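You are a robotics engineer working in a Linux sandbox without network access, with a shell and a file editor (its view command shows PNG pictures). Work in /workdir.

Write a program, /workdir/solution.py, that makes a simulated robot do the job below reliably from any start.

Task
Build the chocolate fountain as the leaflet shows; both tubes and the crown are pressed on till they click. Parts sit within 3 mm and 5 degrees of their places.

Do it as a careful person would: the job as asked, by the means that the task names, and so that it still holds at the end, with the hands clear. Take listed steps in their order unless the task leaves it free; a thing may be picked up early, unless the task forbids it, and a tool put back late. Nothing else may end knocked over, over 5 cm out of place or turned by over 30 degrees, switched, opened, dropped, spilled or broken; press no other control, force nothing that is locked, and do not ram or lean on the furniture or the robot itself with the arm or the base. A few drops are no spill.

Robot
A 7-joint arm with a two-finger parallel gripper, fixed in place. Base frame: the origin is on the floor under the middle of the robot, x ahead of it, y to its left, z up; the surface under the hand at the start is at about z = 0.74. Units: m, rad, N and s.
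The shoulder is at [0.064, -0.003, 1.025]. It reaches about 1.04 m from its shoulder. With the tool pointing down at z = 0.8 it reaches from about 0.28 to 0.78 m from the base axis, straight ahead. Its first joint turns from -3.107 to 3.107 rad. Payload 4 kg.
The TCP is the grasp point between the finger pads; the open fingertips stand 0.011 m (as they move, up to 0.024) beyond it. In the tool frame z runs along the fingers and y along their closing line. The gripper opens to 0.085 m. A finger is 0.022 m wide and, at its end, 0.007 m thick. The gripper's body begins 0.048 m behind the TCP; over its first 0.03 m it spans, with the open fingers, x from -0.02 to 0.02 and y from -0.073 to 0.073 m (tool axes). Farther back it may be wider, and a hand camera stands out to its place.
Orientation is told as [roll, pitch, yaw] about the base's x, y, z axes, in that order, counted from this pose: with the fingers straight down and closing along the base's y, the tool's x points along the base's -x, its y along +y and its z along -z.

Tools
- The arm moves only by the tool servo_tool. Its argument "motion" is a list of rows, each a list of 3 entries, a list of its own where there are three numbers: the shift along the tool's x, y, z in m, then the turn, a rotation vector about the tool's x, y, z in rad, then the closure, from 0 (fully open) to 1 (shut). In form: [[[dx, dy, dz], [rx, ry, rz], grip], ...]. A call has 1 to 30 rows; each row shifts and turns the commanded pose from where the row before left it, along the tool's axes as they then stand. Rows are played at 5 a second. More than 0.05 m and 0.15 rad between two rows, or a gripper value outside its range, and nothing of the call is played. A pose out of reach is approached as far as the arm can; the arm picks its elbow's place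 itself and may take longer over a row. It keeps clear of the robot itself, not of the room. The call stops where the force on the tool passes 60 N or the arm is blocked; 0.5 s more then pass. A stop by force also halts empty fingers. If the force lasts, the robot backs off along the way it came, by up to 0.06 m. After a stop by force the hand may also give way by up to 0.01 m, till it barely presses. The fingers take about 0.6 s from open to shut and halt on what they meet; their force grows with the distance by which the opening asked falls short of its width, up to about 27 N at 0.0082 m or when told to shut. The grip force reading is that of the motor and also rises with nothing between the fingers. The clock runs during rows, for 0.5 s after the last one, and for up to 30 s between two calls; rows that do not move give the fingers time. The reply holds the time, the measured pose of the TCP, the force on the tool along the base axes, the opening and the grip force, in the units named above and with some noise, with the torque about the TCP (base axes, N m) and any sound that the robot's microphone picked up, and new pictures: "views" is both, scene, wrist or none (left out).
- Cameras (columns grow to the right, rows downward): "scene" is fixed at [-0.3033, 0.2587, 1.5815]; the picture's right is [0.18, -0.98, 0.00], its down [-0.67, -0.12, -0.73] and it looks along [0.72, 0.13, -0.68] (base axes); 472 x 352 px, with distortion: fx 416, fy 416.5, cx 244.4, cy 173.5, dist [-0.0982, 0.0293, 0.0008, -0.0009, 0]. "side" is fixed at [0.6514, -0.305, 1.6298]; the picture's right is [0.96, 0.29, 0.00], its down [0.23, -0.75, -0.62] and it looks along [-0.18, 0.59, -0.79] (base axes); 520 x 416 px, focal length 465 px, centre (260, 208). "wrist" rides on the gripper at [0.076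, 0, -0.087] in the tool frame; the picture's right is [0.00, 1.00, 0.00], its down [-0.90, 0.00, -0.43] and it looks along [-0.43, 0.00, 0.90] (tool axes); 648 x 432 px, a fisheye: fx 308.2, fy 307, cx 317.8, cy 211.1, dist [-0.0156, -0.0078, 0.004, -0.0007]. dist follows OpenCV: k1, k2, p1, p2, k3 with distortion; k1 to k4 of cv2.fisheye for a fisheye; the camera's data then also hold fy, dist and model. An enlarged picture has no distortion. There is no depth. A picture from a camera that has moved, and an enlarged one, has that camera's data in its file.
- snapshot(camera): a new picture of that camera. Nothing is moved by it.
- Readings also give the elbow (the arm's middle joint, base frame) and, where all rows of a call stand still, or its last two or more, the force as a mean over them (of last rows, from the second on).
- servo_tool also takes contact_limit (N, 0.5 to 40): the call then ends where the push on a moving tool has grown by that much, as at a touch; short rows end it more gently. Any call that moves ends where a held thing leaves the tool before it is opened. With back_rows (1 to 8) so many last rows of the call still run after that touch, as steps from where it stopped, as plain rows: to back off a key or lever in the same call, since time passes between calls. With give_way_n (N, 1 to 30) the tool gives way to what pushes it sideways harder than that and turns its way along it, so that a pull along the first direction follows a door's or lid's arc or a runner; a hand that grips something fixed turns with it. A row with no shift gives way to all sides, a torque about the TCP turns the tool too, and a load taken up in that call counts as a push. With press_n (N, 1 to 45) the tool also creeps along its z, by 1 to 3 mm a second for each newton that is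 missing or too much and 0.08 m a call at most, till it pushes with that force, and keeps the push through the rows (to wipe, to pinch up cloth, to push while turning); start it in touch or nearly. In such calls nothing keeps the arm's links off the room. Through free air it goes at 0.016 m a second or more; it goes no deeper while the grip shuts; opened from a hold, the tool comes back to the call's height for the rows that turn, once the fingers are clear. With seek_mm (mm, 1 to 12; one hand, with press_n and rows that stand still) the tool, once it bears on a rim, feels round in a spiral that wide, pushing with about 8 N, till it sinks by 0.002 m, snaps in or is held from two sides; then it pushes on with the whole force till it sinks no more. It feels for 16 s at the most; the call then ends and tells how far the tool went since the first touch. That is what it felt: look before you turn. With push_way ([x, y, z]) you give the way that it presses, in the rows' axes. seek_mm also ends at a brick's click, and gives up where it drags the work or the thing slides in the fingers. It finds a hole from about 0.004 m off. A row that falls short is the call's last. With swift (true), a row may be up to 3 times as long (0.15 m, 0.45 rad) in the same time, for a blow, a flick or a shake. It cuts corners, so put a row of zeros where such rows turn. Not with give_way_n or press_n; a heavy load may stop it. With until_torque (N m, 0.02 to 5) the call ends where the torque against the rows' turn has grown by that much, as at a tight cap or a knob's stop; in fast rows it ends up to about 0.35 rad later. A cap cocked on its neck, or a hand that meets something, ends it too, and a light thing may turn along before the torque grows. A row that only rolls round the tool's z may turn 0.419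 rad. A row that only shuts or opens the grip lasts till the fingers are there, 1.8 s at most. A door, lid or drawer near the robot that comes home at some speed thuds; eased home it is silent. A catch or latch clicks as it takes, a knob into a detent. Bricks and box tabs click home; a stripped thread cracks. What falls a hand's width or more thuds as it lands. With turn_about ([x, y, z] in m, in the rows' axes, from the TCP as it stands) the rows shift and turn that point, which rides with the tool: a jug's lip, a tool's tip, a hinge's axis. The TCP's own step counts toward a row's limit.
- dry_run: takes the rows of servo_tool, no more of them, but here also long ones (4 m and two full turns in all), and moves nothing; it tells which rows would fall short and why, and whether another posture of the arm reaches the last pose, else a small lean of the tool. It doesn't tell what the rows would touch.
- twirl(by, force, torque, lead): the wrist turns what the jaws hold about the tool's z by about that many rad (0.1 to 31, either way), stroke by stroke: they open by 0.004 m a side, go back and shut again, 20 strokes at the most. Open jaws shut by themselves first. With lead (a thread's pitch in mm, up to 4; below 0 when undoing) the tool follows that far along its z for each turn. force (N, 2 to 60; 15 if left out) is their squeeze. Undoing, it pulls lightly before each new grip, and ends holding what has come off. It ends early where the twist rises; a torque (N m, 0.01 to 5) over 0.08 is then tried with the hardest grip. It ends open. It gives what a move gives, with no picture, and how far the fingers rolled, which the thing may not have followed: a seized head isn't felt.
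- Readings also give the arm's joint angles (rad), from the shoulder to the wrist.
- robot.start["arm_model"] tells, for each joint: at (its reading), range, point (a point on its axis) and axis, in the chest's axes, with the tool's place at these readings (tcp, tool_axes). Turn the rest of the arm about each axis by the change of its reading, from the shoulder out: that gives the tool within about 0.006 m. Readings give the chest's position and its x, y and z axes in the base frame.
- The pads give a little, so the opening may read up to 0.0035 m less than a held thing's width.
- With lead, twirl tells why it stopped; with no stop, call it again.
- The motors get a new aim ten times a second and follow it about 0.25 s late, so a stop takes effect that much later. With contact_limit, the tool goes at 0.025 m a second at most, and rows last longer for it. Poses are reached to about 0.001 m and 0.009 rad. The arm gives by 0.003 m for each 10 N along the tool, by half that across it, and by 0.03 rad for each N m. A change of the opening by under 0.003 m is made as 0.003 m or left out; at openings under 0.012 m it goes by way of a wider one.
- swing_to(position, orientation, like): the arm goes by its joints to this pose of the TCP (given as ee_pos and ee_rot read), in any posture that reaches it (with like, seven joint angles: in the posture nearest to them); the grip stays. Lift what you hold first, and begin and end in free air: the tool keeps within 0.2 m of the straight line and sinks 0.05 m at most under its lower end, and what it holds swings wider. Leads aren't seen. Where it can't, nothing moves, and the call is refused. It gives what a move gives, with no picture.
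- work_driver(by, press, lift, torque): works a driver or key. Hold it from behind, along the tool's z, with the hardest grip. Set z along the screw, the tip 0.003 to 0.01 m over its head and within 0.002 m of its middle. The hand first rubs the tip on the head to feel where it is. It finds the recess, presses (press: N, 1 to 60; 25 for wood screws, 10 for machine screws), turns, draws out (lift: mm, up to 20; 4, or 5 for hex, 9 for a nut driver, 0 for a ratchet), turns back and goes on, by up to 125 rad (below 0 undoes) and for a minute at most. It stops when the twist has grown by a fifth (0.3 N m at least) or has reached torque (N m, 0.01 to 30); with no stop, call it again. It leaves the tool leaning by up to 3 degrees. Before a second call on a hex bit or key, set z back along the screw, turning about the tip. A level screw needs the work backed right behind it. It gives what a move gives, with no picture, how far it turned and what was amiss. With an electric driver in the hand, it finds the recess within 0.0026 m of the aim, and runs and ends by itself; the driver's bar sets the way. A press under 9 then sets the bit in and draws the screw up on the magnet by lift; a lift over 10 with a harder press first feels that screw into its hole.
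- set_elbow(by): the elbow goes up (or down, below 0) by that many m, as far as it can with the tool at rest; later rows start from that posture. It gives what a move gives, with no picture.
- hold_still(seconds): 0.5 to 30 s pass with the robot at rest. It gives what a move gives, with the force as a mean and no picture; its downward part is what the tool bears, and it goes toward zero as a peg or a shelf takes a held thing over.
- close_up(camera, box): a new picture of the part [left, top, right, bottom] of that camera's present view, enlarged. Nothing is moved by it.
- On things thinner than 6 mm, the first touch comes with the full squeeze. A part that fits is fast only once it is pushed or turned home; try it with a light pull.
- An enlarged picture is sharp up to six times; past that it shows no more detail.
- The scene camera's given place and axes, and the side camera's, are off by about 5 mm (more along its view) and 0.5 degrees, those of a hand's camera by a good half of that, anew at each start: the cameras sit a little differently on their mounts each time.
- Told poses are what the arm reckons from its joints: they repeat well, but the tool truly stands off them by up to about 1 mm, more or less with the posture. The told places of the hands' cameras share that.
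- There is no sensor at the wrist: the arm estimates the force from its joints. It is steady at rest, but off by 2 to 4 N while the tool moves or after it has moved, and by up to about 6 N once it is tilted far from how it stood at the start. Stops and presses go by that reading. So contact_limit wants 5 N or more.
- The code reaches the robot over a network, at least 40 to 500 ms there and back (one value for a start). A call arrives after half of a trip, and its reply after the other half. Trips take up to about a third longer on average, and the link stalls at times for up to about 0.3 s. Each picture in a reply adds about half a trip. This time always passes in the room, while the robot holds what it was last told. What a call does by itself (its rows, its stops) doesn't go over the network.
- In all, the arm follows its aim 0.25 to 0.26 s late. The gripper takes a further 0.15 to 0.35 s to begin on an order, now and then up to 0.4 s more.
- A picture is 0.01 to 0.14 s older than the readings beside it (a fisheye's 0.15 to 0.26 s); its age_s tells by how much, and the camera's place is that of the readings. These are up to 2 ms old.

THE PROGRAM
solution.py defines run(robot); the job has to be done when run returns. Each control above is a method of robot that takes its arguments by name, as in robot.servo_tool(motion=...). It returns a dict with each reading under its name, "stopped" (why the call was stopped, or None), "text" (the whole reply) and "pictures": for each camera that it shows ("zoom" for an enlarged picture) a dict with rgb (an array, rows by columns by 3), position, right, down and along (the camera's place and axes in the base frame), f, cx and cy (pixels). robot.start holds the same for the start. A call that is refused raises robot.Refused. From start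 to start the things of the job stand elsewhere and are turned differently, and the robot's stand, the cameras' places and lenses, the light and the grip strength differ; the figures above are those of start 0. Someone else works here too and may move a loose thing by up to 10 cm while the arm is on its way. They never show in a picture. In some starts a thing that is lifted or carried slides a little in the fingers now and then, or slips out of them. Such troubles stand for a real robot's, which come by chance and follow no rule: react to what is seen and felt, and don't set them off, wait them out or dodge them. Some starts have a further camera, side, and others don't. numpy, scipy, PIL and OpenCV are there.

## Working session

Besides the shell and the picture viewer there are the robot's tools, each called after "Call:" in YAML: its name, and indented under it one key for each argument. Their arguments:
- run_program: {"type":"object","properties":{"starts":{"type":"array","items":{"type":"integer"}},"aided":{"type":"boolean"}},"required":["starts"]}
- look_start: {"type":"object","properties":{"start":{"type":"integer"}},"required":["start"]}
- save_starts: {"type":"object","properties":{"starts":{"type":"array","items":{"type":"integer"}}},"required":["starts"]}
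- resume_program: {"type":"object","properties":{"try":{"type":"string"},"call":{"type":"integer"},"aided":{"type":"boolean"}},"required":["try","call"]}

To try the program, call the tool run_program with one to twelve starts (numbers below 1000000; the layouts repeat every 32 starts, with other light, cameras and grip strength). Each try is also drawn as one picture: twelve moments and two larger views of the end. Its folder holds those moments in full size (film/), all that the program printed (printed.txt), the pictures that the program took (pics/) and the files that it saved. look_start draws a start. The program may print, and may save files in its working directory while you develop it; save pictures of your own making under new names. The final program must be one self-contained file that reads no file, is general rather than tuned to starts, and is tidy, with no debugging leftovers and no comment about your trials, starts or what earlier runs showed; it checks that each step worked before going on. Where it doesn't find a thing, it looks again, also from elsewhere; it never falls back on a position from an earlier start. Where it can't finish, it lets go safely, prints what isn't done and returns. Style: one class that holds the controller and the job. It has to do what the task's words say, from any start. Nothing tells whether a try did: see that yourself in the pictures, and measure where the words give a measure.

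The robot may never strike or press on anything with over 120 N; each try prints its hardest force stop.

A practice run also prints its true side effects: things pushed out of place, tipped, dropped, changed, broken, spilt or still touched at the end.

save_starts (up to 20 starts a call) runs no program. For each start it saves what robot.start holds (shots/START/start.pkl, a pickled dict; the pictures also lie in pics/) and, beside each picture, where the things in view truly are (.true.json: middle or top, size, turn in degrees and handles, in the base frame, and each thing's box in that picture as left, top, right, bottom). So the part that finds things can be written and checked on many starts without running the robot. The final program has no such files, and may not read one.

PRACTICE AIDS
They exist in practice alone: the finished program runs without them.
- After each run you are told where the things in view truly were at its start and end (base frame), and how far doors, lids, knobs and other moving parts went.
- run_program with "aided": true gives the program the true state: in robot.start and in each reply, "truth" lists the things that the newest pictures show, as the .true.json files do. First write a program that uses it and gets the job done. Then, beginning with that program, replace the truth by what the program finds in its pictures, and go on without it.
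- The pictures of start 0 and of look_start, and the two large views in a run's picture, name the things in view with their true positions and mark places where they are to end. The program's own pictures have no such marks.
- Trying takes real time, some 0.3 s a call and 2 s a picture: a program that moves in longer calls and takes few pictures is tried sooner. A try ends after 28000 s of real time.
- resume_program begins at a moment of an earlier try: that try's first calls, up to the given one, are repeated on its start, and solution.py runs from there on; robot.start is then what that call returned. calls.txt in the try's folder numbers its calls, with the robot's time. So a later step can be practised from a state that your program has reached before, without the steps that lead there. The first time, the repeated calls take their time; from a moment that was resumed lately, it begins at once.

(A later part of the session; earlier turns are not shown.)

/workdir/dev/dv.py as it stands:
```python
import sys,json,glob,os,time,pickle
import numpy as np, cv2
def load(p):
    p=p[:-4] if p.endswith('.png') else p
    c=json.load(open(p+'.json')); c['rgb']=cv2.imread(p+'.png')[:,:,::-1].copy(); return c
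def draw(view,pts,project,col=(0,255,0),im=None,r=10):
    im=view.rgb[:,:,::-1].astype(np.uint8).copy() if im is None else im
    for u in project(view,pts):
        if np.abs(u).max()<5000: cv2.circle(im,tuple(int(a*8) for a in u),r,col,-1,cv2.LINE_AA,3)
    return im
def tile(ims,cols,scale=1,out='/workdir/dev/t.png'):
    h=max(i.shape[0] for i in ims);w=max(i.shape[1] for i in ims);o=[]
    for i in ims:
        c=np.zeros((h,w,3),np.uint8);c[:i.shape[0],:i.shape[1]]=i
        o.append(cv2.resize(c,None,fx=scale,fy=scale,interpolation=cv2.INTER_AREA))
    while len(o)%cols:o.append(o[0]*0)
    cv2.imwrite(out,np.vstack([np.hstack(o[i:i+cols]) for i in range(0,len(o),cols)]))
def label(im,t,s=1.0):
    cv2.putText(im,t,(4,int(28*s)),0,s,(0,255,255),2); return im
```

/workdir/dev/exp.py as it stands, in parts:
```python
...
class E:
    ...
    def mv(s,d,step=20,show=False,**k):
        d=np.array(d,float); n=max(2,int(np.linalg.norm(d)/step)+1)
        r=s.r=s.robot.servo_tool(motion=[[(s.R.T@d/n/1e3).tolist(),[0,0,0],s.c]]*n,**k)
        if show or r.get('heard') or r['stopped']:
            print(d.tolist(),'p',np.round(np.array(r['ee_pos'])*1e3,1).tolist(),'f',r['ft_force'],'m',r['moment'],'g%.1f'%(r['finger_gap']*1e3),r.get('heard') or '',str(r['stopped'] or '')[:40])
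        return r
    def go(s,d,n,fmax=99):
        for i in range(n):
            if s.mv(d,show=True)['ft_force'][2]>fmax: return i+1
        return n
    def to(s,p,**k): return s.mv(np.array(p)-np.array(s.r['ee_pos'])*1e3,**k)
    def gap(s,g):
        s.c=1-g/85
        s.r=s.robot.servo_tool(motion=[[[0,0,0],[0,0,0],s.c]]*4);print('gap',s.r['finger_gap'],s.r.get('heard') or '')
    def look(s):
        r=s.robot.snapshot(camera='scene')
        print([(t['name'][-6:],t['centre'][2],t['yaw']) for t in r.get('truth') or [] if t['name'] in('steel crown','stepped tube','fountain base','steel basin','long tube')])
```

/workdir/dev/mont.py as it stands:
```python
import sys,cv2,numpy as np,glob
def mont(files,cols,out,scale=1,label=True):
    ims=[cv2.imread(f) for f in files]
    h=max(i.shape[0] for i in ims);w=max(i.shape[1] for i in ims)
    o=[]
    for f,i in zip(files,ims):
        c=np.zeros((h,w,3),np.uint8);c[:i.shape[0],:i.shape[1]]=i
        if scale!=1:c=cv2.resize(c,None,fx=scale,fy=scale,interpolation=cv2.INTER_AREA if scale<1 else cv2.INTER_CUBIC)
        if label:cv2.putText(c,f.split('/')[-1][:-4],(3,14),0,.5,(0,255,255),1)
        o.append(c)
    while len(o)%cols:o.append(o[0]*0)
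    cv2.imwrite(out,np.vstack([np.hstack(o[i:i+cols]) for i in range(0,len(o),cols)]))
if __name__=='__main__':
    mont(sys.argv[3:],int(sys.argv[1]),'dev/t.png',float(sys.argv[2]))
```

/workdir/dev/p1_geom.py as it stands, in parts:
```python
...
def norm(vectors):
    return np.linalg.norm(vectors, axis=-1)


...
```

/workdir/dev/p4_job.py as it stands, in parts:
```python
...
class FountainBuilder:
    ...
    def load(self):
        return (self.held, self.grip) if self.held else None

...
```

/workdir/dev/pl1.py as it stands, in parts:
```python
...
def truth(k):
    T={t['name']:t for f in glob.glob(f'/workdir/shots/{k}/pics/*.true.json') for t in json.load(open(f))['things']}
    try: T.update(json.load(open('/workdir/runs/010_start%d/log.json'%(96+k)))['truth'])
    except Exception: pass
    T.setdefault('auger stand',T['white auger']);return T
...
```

```bash
cd /workdir && ls runs/016_start0/pics | tail -24 | tr '\n' ' '; ls runs/016_start0/ov_3[4-7]*; cd runs/016_start0/pics; python /workdir/dev/mont.py 3 0.9 $(ls *zoom.png | tail -9 | sed -n '1p;3p;4p;6p;8p;9p')
```

```text
367_zoom.json 367_zoom.png 370_zoom.json 370_zoom.png 377_zoom.json 377_zoom.png 380_wrist.json 380_wrist.png 384_zoom.json 384_zoom.png 386_zoom.json 386_zoom.png 393_zoom.json 393_zoom.png 396_zoom.json 396_zoom.png 402_zoom.json 402_zoom.png 403_zoom.json 403_zoom.png 406_zoom.json 406_zoom.png 419_zoom.json 419_zoom.png runs/016_start0/ov_340_crown.jpg
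runs/016_start0/ov_342_crown.jpg
runs/016_start0/ov_349_crown.jpg
runs/016_start0/ov_352_crown.jpg
runs/016_start0/ov_358_crown.jpg
runs/016_start0/ov_361_crown.jpg
runs/016_start0/ov_374_crown.jpg
```

View /workdir/dev/t.png

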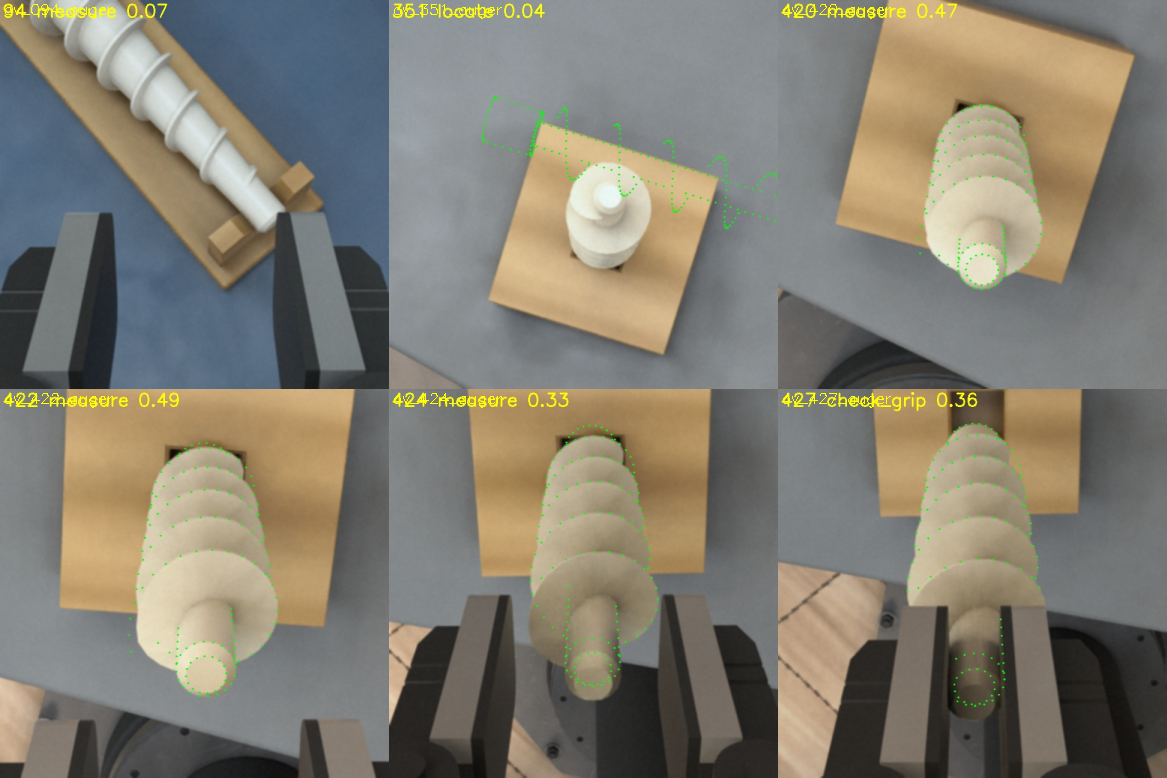

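```bash
cd /workdir && cat dev/mont.py; ls runs/016_start0/pics/dev 2>/dev/null; P=runs/016_start0/pics; python dev/mont.py 3 0.75 $P/386_zoom.png $P/393_zoom.png $P/396_zoom.png $P/402_zoom.png $P/406_zoom.png $P/419_zoom.png
```

```text
import sys,cv2,numpy as np,glob
def mont(files,cols,out,scale=1,label=True):
    ims=[cv2.imread(f) for f in files]
    h=max(i.shape[0] for i in ims);w=max(i.shape[1] for i in ims)
    o=[]
    for f,i in zip(files,ims):
        c=np.zeros((h,w,3),np.uint8);c[:i.shape[0],:i.shape[1]]=i
        if scale!=1:c=cv2.resize(c,None,fx=scale,fy=scale,interpolation=cv2.INTER_AREA if scale<1 else cv2.INTER_CUBIC)
        if label:cv2.putText(c,f.split('/')[-1][:-4],(3,14),0,.5,(0,255,255),1)
        o.append(c)
    while len(o)%cols:o.append(o[0]*0)
    cv2.imwrite(out,np.vstack([np.hstack(o[i:i+cols]) for i in range(0,len(o),cols)]))
if __name__=='__main__':
    mont(sys.argv[3:],int(sys.argv[1]),'dev/t.png',float(sys.argv[2]))
```

View /workdir/dev/t.png

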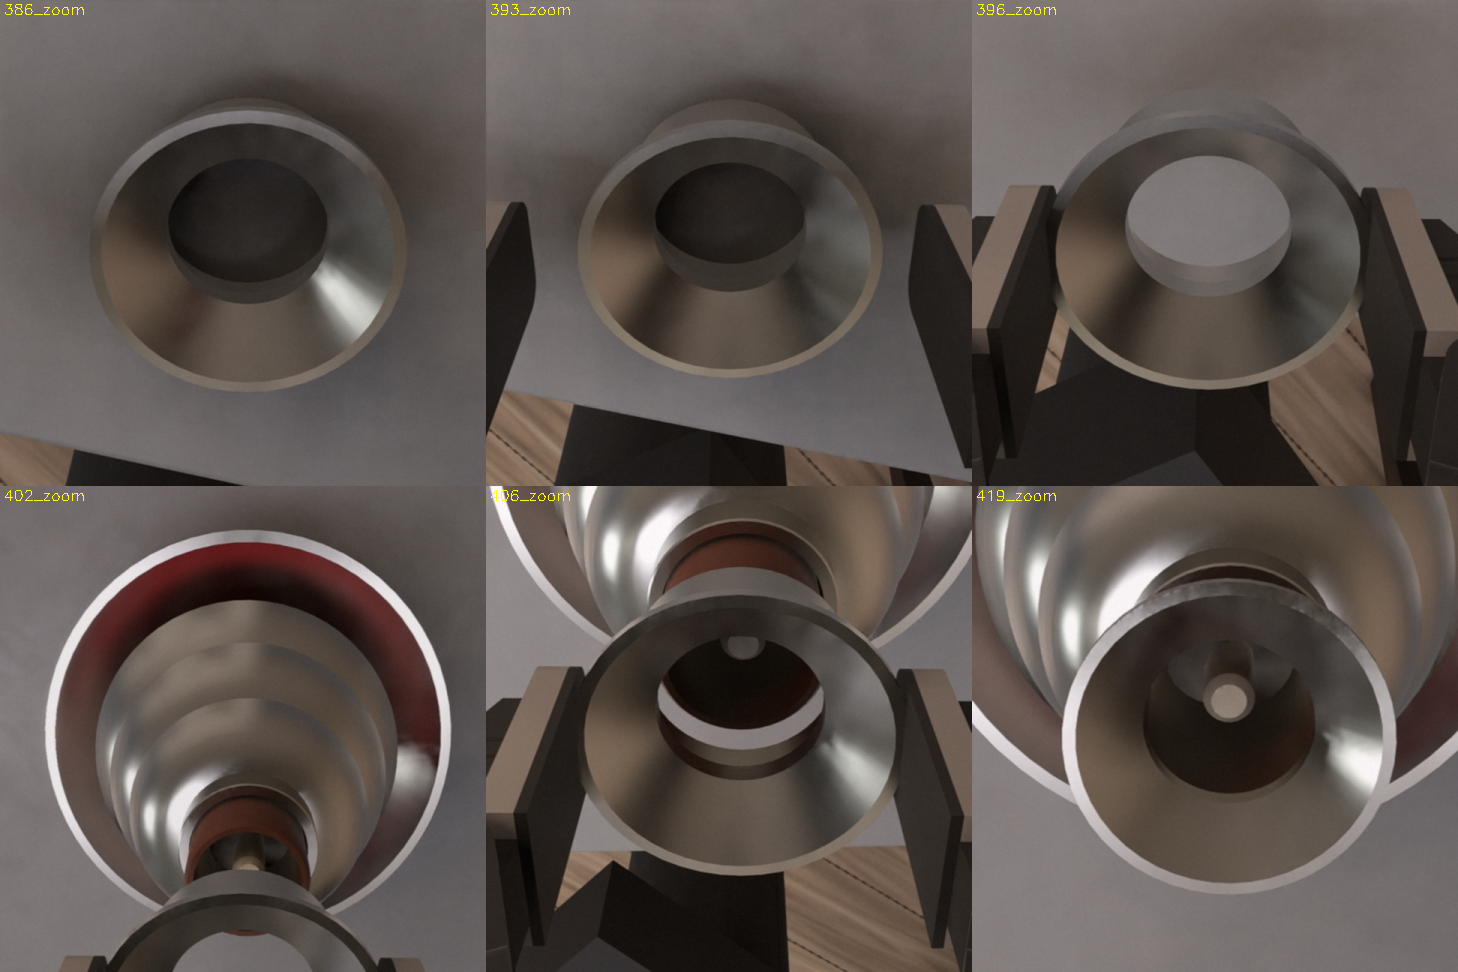

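```bash
cd /workdir && cat dev/exp.py - > solution.py <<'EOF'
def run(robot):
    e=E(robot)
    for i in range(16):
        if e.mv([0,0,-0.6],show=i>5).get('heard'): break
    print(robot.hold_still(seconds=1.0).get('heard'))
    e.mv([0,0,4.5],show=True); e.mv([0,0,6],show=True); e.look()
    e.mv([0,0,-6],show=True); e.gap(68); e.mv([0,0,20]); e.gap(18); e.look()
    e.mv([0,0,-30],step=3,contact_limit=6,show=True)
    n=e.go([0,0,-2.5],10,30); e.look()
    e.to([451.5,369,1010]); e.gap(68); e.to([451.5,369,987]); e.gap(0); e.mv([0,0,8],show=True); e.look()
EOF
```

```text
(no output)
```

Call:
resume_program:
  try: "016_start0"
  call: 366
  aided: true

```text
start 0: the program ran to its end; ended at 612 s after 37 calls; force stops 0; side effects: fountain crown is still touched; picture: runs/020_start0/film.png
truly, at the start (base frame, m): fountain base middle [0.452, 0.368, 0.789], turned -146.0 degrees; steel basin middle [0.285, 0.488, 0.754], turned -47.0 degrees; white auger middle [0.133, 0.604, 0.814], turned -13.0 degrees; large tier middle [0.605, 0.227, 0.757], turned -29.0 degrees; medium tier middle [0.828, 0.216, 0.756], turned -12.0 degrees; small tier middle [0.385, 0.2, 0.754], turned -90.0 degrees; long tube middle [0.438, 0.103, 0.789], turned -34.0 degrees; stepped tube middle [0.691, 0.06, 0.76], turned -63.0 degrees; steel crown middle [0.234, 0.328, 0.752], turned 97.0 degrees; auger stand middle [0.133, 0.604, 0.752], turned -13.0 degrees
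truly, at the end (base frame, m): fountain base middle [0.452, 0.368, 0.789], turned -146.0 degrees; steel basin middle [0.452, 0.369, 0.816], turned -77.0 degrees; white auger middle [0.452, 0.368, 0.888], turned -57.0 degrees; large tier middle [0.451, 0.369, 0.868], turned -15.0 degrees; medium tier middle [0.452, 0.369, 0.903], turned -9.0 degrees; small tier middle [0.451, 0.369, 0.937], turned -78.0 degrees; stepped tube middle [0.451, 0.368, 0.936], turned -78.0 degrees; steel crown middle [0.451, 0.369, 0.973], turned 81.0 degrees; fountain leaflet middle [0.506, 0.703, 0.873], turned -36.0 degrees
[0.0, 0.0, -0.6] p [451.8, 369.0, 988.2] f [1.0, -0.6, 6.2] m [-0.16, 0.17, 0.04] g51.1  
[0.0, 0.0, -0.6] p [451.5, 369.0, 988.1] f [2.0, -0.3, 7.8] m [-0.16, 0.17, 0.04] g51.1  
[0.0, 0.0, -0.6] p [451.6, 369.1, 988.1] f [1.1, -0.7, 7.9] m [-0.15, 0.2, 0.05] g51.1  
[0.0, 0.0, -0.6] p [451.5, 368.6, 987.1] f [0.2, -1.0, 9.0] m [-0.27, 0.24, 0.02] g51.1 snap 
None
[0.0, 0.0, 4.5] p [451.5, 368.5, 987.1] f [1.4, 0.3, 2.9] m [-0.24, 0.19, 0.02] g51.1  
[0.0, 0.0, 6.0] p [451.3, 368.8, 990.5] f [1.9, 0.1, -4.8] m [-0.23, 0.26, 0.0] g51.1  
[('n base', 0.789, -146.0), (' basin', 0.819, -77.0), ('d tube', 0.931, -78.0), (' crown', 0.968, 81.0)]
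[0.0, 0.0, -6.0] p [451.4, 368.7, 987.3] f [1.6, -2.1, -2.7] m [-0.03, 0.3, 0.09] g51.1  
gap 0.0679 
gap 0.0178 
[('n base', 0.789, -146.0), (' basin', 0.816, -77.0), ('d tube', 0.927, -78.0), (' crown', 0.964, 82.0)]
[0.0, 0.0, -30.0] p [451.8, 369.0, 994.0] f [2.5, 0.9, 1.6] m [-0.26, 0.34, 0.0] g17.5  stopped in row 7: the force on the tool 
[0.0, 0.0, -2.5] p [451.8, 369.2, 993.8] f [2.2, 0.7, 4.0] m [-0.23, 0.34, -0.01] g17.8  
[0.0, 0.0, -2.5] p [451.9, 369.4, 993.5] f [1.5, 0.0, 6.9] m [-0.24, 0.36, 0.02] g17.5  
[0.0, 0.0, -2.5] p [451.8, 369.4, 993.4] f [1.1, 0.2, 9.8] m [-0.18, 0.26, -0.05] g17.5 pop 
[0.0, 0.0, -2.5] p [451.8, 369.9, 992.6] f [2.0, 0.2, 13.4] m [-0.24, 0.34, -0.04] g17.5  
[0.0, 0.0, -2.5] p [451.7, 370.0, 992.1] f [1.9, 0.0, 14.3] m [-0.23, 0.41, -0.09] g17.8  
[0.0, 0.0, -2.5] p [451.7, 370.5, 991.3] f [1.4, 0.1, 16.0] m [-0.26, 0.3, -0.09] g18.5  
[0.0, 0.0, -2.5] p [451.9, 371.0, 990.6] f [1.0, 0.2, 18.1] m [-0.3, 0.23, -0.12] g18.5  
[0.0, 0.0, -2.5] p [451.9, 370.6, 983.9] f [1.7, 0.7, 12.2] m [-0.28, 0.32, 0.01] g14.7  
[0.0, 0.0, -2.5] p [452.7, 370.0, 983.3] f [3.3, -0.3, 16.0] m [-0.51, 0.41, -0.03] g19.9  
[0.0, 0.0, -2.5] p [453.7, 369.9, 983.4] f [3.8, -1.6, 18.6] m [-0.35, 0.28, -0.04] g16.8  
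[('n base', 0.789, -146.0), (' basin', 0.816, -77.0), ('d tube', 0.927, -77.0), (' crown', 0.964, 82.0)]
gap 0.0683 
gap 0.0511 
[0.0, 0.0, 8.0] p [450.6, 368.5, 994.2] f [1.2, 1.3, -2.1] m [-0.45, 0.11, -0.15] g51.1  
[('n base', 0.789, -146.0), (' basin', 0.816, -77.0), ('d tube', 0.936, -78.0), (' crown', 0.973, 81.0)]
```

```bash
cd /workdir && cat dev/exp.py - > solution.py <<'EOF'
def run(robot):
    e=E(robot)
    for i in range(16):
        if e.mv([0,0,-0.6]).get('heard'): break
    e.mv([0,0,4.5],show=True)
    for i in range(10):
        if e.mv([0,0.6,0],show=True).get('heard'): break
    e.mv([0,-0.6*(i+1),0],show=True); e.look()
    e.gap(68); e.gap(58); e.mv([0,0,-20])
    e.mv([0,0,-30],step=3,contact_limit=6,show=True)
    n=e.go([0,0,-2.5],9,28); e.look()
    e.mv([0,0,2.5*n+3]); e.gap(68); e.to([451.5,369,987]); e.gap(0); e.mv([0,0,6],show=True); e.look()
    e.mv([0,0,-6],show=True)
    e.gap(68); e.gap(58); e.mv([0,0,-20])
    e.mv([0,0,-30],step=3,contact_limit=6,show=True)
    n=e.go([0,0,-2.5],9,28); e.look()
    e.mv([0,0,2.5*n+3]); e.gap(68); e.to([451.5,369,987]); e.gap(0); e.mv([0,0,6],show=True); e.look()
EOF
```

```text
(no output)
```

Call:
resume_program:
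  try: "016_start0"
  call: 366
  aided: true

```text
start 0: the program ran to its end; ended at 639 s after 56 calls; force stops 0; side effects: fountain crown is still touched; picture: runs/021_start0/film.png
truly, at the start (base frame, m): fountain base middle [0.452, 0.368, 0.789], turned -146.0 degrees; steel basin middle [0.285, 0.488, 0.754], turned -47.0 degrees; white auger middle [0.133, 0.604, 0.814], turned -13.0 degrees; large tier middle [0.605, 0.227, 0.757], turned -29.0 degrees; medium tier middle [0.828, 0.216, 0.756], turned -12.0 degrees; small tier middle [0.385, 0.2, 0.754], turned -90.0 degrees; long tube middle [0.438, 0.103, 0.789], turned -34.0 degrees; stepped tube middle [0.691, 0.06, 0.76], turned -63.0 degrees; steel crown middle [0.234, 0.328, 0.752], turned 97.0 degrees; auger stand middle [0.133, 0.604, 0.752], turned -13.0 degrees
truly, at the end (base frame, m): fountain base middle [0.452, 0.368, 0.789], turned -146.0 degrees; steel basin middle [0.451, 0.368, 0.82], turned -77.0 degrees; white auger middle [0.451, 0.368, 0.888], turned -57.0 degrees; large tier middle [0.45, 0.369, 0.863], turned -14.0 degrees; medium tier middle [0.451, 0.369, 0.899], turned -9.0 degrees; small tier middle [0.45, 0.368, 0.932], turned -81.0 degrees; stepped tube middle [0.45, 0.368, 0.931], turned -78.0 degrees; steel crown middle [0.45, 0.369, 0.968], turned 81.0 degrees; fountain leaflet middle [0.506, 0.703, 0.873], turned -36.0 degrees
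69.3, 944.4] f [1.5, 1.9, 6.7] m [-0.52, 0.19, 0.14] g58.8  
[0.0, 0.0, -2.5] p [451.1, 369.7, 943.8] f [0.6, 1.4, 9.8] m [-0.57, 0.17, 0.11] g59.2  
[0.0, 0.0, -2.5] p [451.6, 369.5, 941.7] f [2.4, -0.6, 8.7] m [-0.3, 0.39, -0.08] g61.6  
[0.0, 0.0, -2.5] p [451.6, 369.5, 941.7] f [2.0, -1.1, 11.2] m [-0.29, 0.39, -0.08] g61.6  
[0.0, 0.0, -2.5] p [451.5, 369.5, 941.7] f [2.8, -1.2, 14.0] m [-0.31, 0.41, -0.07] g61.6  
[0.0, 0.0, -2.5] p [451.6, 369.5, 941.7] f [1.5, -2.1, 18.7] m [-0.37, 0.41, -0.08] g61.6  
[0.0, 0.0, -2.5] p [451.6, 369.5, 941.7] f [0.8, -3.1, 21.8] m [-0.36, 0.44, -0.09] g61.6  
[0.0, 0.0, -2.5] p [451.7, 369.6, 941.5] f [0.2, -3.8, 24.4] m [-0.35, 0.46, -0.04] g61.6  
[0.0, 0.0, -2.5] p [452.0, 370.0, 940.4] f [-0.8, -3.5, 26.6] m [-0.43, 0.44, -0.06] g62.6  
[('n base', 0.789, -146.0), (' basin', 0.816, -77.0), ('d tube', 0.927, -78.0), (' crown', 0.964, 81.0)]
gap 0.0679 
gap 0.0511 
[0.0, 0.0, 6.0] p [451.1, 368.8, 990.9] f [1.0, -0.2, -4.1] m [-0.14, 0.01, -0.08] g51.1  
[('n base', 0.789, -146.0), (' basin', 0.82, -77.0), ('d tube', 0.931, -78.0), (' crown', 0.969, 81.0)]
[0.0, 0.0, -6.0] p [451.4, 368.9, 986.7] f [-0.1, -0.2, 0.4] m [-0.22, -0.05, 0.08] g51.1  
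gap 0.0679 
gap 0.0581 
[0.0, 0.0, -30.0] p [451.0, 370.4, 946.3] f [-0.7, -0.2, 2.5] m [-0.09, -0.03, 0.06] g55.3  stopped in row 11: the force on the tool
[0.0, 0.0, -2.5] p [451.3, 370.0, 945.0] f [1.5, -1.5, 5.9] m [-0.05, 0.19, -0.02] g56.7  
[0.0, 0.0, -2.5] p [452.1, 368.9, 941.6] f [2.8, -0.7, 4.9] m [-0.16, 0.5, 0.1] g61.6  
[0.0, 0.0, -2.5] p [452.1, 368.9, 941.6] f [2.3, -1.1, 7.9] m [-0.16, 0.54, 0.1] g61.6  
[0.0, 0.0, -2.5] p [452.1, 369.0, 941.6] f [1.6, -1.7, 11.1] m [-0.2, 0.56, 0.1] g61.6  
[0.0, 0.0, -2.5] p [452.2, 369.0, 941.6] f [0.7, -2.6, 15.7] m [-0.22, 0.59, 0.1] g61.6  
[0.0, 0.0, -2.5] p [452.1, 369.0, 941.5] f [1.8, -2.5, 18.2] m [-0.19, 0.57, 0.11] g61.6  
[0.0, 0.0, -2.5] p [452.1, 369.1, 941.4] f [0.9, -3.4, 22.7] m [-0.2, 0.57, 0.09] g61.6  
[0.0, 0.0, -2.5] p [452.2, 369.5, 941.1] f [0.4, -3.8, 25.0] m [-0.23, 0.56, 0.08] g62.3  
[0.0, 0.0, -2.5] p [452.6, 369.5, 940.3] f [-0.4, -4.2, 27.0] m [-0.29, 0.55, 0.09] g62.6  
[('n base', 0.789, -146.0), (' basin', 0.816, -77.0), ('d tube', 0.927, -78.0), (' crown', 0.964, 81.0)]
gap 0.0679 
gap 0.0511 
[0.0, 0.0, 6.0] p [451.0, 369.2, 991.9] f [1.2, 0.1, -4.9] m [-0.18, 0.12, -0.05] g51.1  
[('n base', 0.789, -146.0), (' basin', 0.82, -77.0), ('d tube', 0.931, -78.0), (' crown', 0.968, 81.0)]
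```

```bash
cd /workdir && head -20 runs/021_start0/printed.txt
```

```text
[0.0, 0.0, -0.6] p [451.5, 368.6, 987.1] f [0.2, -1.0, 9.0] m [-0.27, 0.24, 0.02] g51.1 snap 
[0.0, 0.0, 4.5] p [451.5, 368.5, 987.1] f [1.4, 0.4, 2.8] m [-0.26, 0.2, 0.04] g51.1  
[0.0, 0.6, 0.0] p [451.4, 368.7, 987.1] f [1.4, -0.8, 3.1] m [-0.27, 0.2, 0.03] g51.1  
[0.0, 0.6, 0.0] p [451.5, 370.1, 987.4] f [2.1, -0.2, 3.2] m [-0.39, 0.16, 0.01] g51.1 pop 
[0.0, -1.2, 0.0] p [451.5, 369.4, 987.4] f [0.9, -2.2, 4.0] m [-0.2, 0.22, 0.02] g51.1  
[('n base', 0.789, -146.0), (' basin', 0.816, -77.0), ('d tube', 0.927, -77.0), (' crown', 0.964, 82.0)]
gap 0.0679 snap
gap 0.0581 
[0.0, 0.0, -30.0] p [451.8, 369.4, 944.7] f [1.5, 2.4, 3.0] m [-0.51, 0.22, 0.16] g58.4  stopped in row 11: the force on the tool
[0.0, 0.0, -2.5] p [451.3, 369.3, 944.4] f [1.5, 1.9, 6.7] m [-0.52, 0.19, 0.14] g58.8  
[0.0, 0.0, -2.5] p [451.1, 369.7, 943.8] f [0.6, 1.4, 9.8] m [-0.57, 0.17, 0.11] g59.2  
[0.0, 0.0, -2.5] p [451.6, 369.5, 941.7] f [2.4, -0.6, 8.7] m [-0.3, 0.39, -0.08] g61.6  
[0.0, 0.0, -2.5] p [451.6, 369.5, 941.7] f [2.0, -1.1, 11.2] m [-0.29, 0.39, -0.08] g61.6  
[0.0, 0.0, -2.5] p [451.5, 369.5, 941.7] f [2.8, -1.2, 14.0] m [-0.31, 0.41, -0.07] g61.6  
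[0.0, 0.0, -2.5] p [451.6, 369.5, 941.7] f [1.5, -2.1, 18.7] m [-0.37, 0.41, -0.08] g61.6  
[0.0, 0.0, -2.5] p [451.6, 369.5, 941.7] f [0.8, -3.1, 21.8] m [-0.36, 0.44, -0.09] g61.6  
[0.0, 0.0, -2.5] p [451.7, 369.6, 941.5] f [0.2, -3.8, 24.4] m [-0.35, 0.46, -0.04] g61.6  
[0.0, 0.0, -2.5] p [452.0, 370.0, 940.4] f [-0.8, -3.5, 26.6] m [-0.43, 0.44, -0.06] g62.6  
[('n base', 0.789, -146.0), (' basin', 0.816, -77.0), ('d tube', 0.927, -78.0), (' crown', 0.964, 81.0)]
gap 0.0679 
```

```bash
cd /workdir && cat > dev/exp2.py <<'EOF'
class F(E):
    loose=0
    def mv(s,d,step=20,show=False,**k):
        d=np.array(d,float); n=max(2,int(np.linalg.norm(d)/step)+1)
        r=s.r=s.robot.servo_tool(motion=[[(s.R.T@d/n/1e3).tolist(),[0,0,0],s.c]]*n,**k); s.hear('mv%s'%np.round(d,1).tolist()); return r
    def hear(s,w):
        r=s.r;h=str(r.get('heard') or '')
        s.loose+=h.count('pop')-h.count('snap')
        if h: print('   ',w,np.round(np.array(r['ee_pos'])*1e3-[450,370,900],1).tolist(),r['ft_force'],h)
    def gap(s,g):
        s.c=1-g/85
        s.r=s.robot.servo_tool(motion=[[[0,0,0],[0,0,0],s.c]]*4); s.hear('gap%d'%g)
    def wait(s,t): s.r=s.robot.hold_still(seconds=t); s.hear('wait')
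    def dome(s):
        print(' dome'); s.gap(62); s.to([451.5,369,950]); s.to([451.5,369,935],step=3,contact_limit=6)
        for n in range(12):
            if s.mv([0,0,-2.5])['ft_force'][2]>27: break
        s.mv([0,0,2.5*n+5]); s.gap(68); s.to([451.5,369,987])
    def lift(s):
        print(' lift'); s.gap(0); s.mv([0,0,5]); s.mv([0,0,-6]); s.gap(68); s.to([451.5,369,987])
    def fix(s):
        for f in (lambda:s.wait(2),s.dome,s.lift,s.dome):
            if s.loose>0: f()
        print(' loose',s.loose)
EOF
cat dev/exp.py dev/exp2.py - > solution.py <<'EOF'
def run(robot):
    e=F(robot); e.loose=1
    for i in range(4): e.mv([0,0,-2])
    e.mv([0,0,6]); e.gap(68); e.fix()
    for a in (0,180,270,90):
        print('push',a); e.to([451.5,369,987]); e.gap(0); d=np.array([np.cos(np.radians(a)),np.sin(np.radians(a)),0])
        for i in range(8):
            if e.loose>0: break
            e.mv(0.7*d)
        e.gap(68); e.fix()
    e.to([451.5,369,987]); e.gap(0); e.mv([0,0,6]); e.look()
EOF
```

```text
(no output)
```

Call:
resume_program:
  try: "016_start0"
  call: 366
  aided: true

```text
start 0: the program ran to its end; ended at 746 s after 129 calls; force stops 0; side effects: fountain crown is still touched; picture: runs/022_start0/film.png
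truly, at the start (base frame, m): fountain base middle [0.452, 0.368, 0.789], turned -146.0 degrees; steel basin middle [0.285, 0.488, 0.754], turned -47.0 degrees; white auger middle [0.133, 0.604, 0.814], turned -13.0 degrees; large tier middle [0.605, 0.227, 0.757], turned -29.0 degrees; medium tier middle [0.828, 0.216, 0.756], turned -12.0 degrees; small tier middle [0.385, 0.2, 0.754], turned -90.0 degrees; long tube middle [0.438, 0.103, 0.789], turned -34.0 degrees; stepped tube middle [0.691, 0.06, 0.76], turned -63.0 degrees; steel crown middle [0.234, 0.328, 0.752], turned 97.0 degrees; auger stand middle [0.133, 0.604, 0.752], turned -13.0 degrees
truly, at the end (base frame, m): fountain base middle [0.452, 0.368, 0.789], turned -146.0 degrees; steel basin middle [0.452, 0.369, 0.819], turned -77.0 degrees; white auger middle [0.451, 0.368, 0.888], turned -57.0 degrees; large tier middle [0.451, 0.369, 0.862], turned -15.0 degrees; medium tier middle [0.452, 0.369, 0.898], turned -9.0 degrees; small tier middle [0.451, 0.369, 0.931], turned -81.0 degrees; stepped tube middle [0.452, 0.369, 0.93], turned -79.0 degrees; steel crown middle [0.452, 0.369, 0.968], turned 80.0 degrees; fountain leaflet middle [0.506, 0.703, 0.873], turned -36.0 degrees
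    mv[0.0, 0.0, -2.0] [1.5, -0.8, 87.3] [0.6, -0.6, 7.8] snap, pop
    mv[0.0, 0.0, 6.0] [1.5, -1.4, 86.6] [2.0, -0.1, 1.5] snap
    gap68 [1.2, -0.6, 85.8] [1.6, 0.6, -0.7] pop
 dome
    mv[0.0, 0.0, -2.5] [1.8, -0.9, 39.2] [-1.2, -4.0, 18.4] snap
 loose 0
push 0
    mv[0.7, 0.0, 0.0] [3.5, -0.6, 87.2] [1.9, 1.1, 1.1] pop
 dome
    mv[0.0, 0.0, -2.5] [2.0, -0.7, 41.4] [-2.5, -3.5, 17.7] snap
 loose 0
push 180
    mv[-0.7, 0.0, 0.0] [-1.6, -1.3, 86.9] [4.4, 1.1, 0.2] pop
 dome
    mv[0.0, 0.0, -2.5] [2.9, -0.7, 38.7] [-0.6, -4.3, 19.3] snap
 loose 0
push 270
    mv[-0.0, -0.7, 0.0] [2.5, -4.3, 87.3] [2.5, 1.5, 1.5] pop
 dome
    mv[0.1, -0.1, -14.4] [2.2, -0.6, 42.5] [1.1, -1.0, 4.1] snap
 loose 0
push 90
    mv[0.0, 0.7, 0.0] [1.4, 3.6, 87.3] [2.5, -2.2, 1.2] pop
 dome
    mv[0.0, 0.0, -2.5] [2.1, 0.2, 39.2] [-0.8, -1.5, 18.1] snap
 loose 0
[('n base', 0.789, -146.0), (' basin', 0.819, -77.0), ('d tube', 0.93, -79.0), (' crown', 0.967, 80.0)]
```

```bash
cd /workdir && cat > dev/d6.py <<'EOF'
import sys; sys.path.insert(0,'/workdir/dev')
from pl1 import *
D={}
for k in range(32):
    T=truth(k); s=pickle.load(open(f'/workdir/shots/{k}/start.pkl','rb')); b=np.array(T['fountain base']['centre'][:2])
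    D.setdefault('base-hand',[]).append(norm(b-s['ee_pos'][:2])); D.setdefault('base-0',[]).append(norm(b))
    for n,t in T.items():
        D.setdefault(n,[]).append(norm(np.array(t['centre'][:2])-b))
for n,v in D.items(): print(n,len(v),np.round([min(v),np.median(v),max(v)],2))
EOF
python dev/d6.py; for f in runs/0{10,16}_start*/; do grep -ho "gf [0-9]*" $f/log.txt 2>/dev/null | sort -k2 -n | tail -1; done
```

```text
base-hand 32 [0.06 0.27 0.48]
base-0 32 [0.39 0.58 0.72]
fountain base 32 [0. 0. 0.]
steel basin 32 [0.18 0.2  0.26]
white auger 32 [0.25 0.38 0.46]
large tier 32 [0.16 0.21 0.27]
medium tier 32 [0.27 0.37 0.48]
small tier 32 [0.15 0.22 0.47]
long tube 32 [0.15 0.27 0.62]
stepped tube 32 [0.17 0.35 0.45]
steel crown 32 [0.13 0.2  0.39]
auger stand 32 [0.25 0.38 0.46]
fountain leaflet 14 [0.29 0.38 0.44]
gf 28
gf 26
gf 31
```

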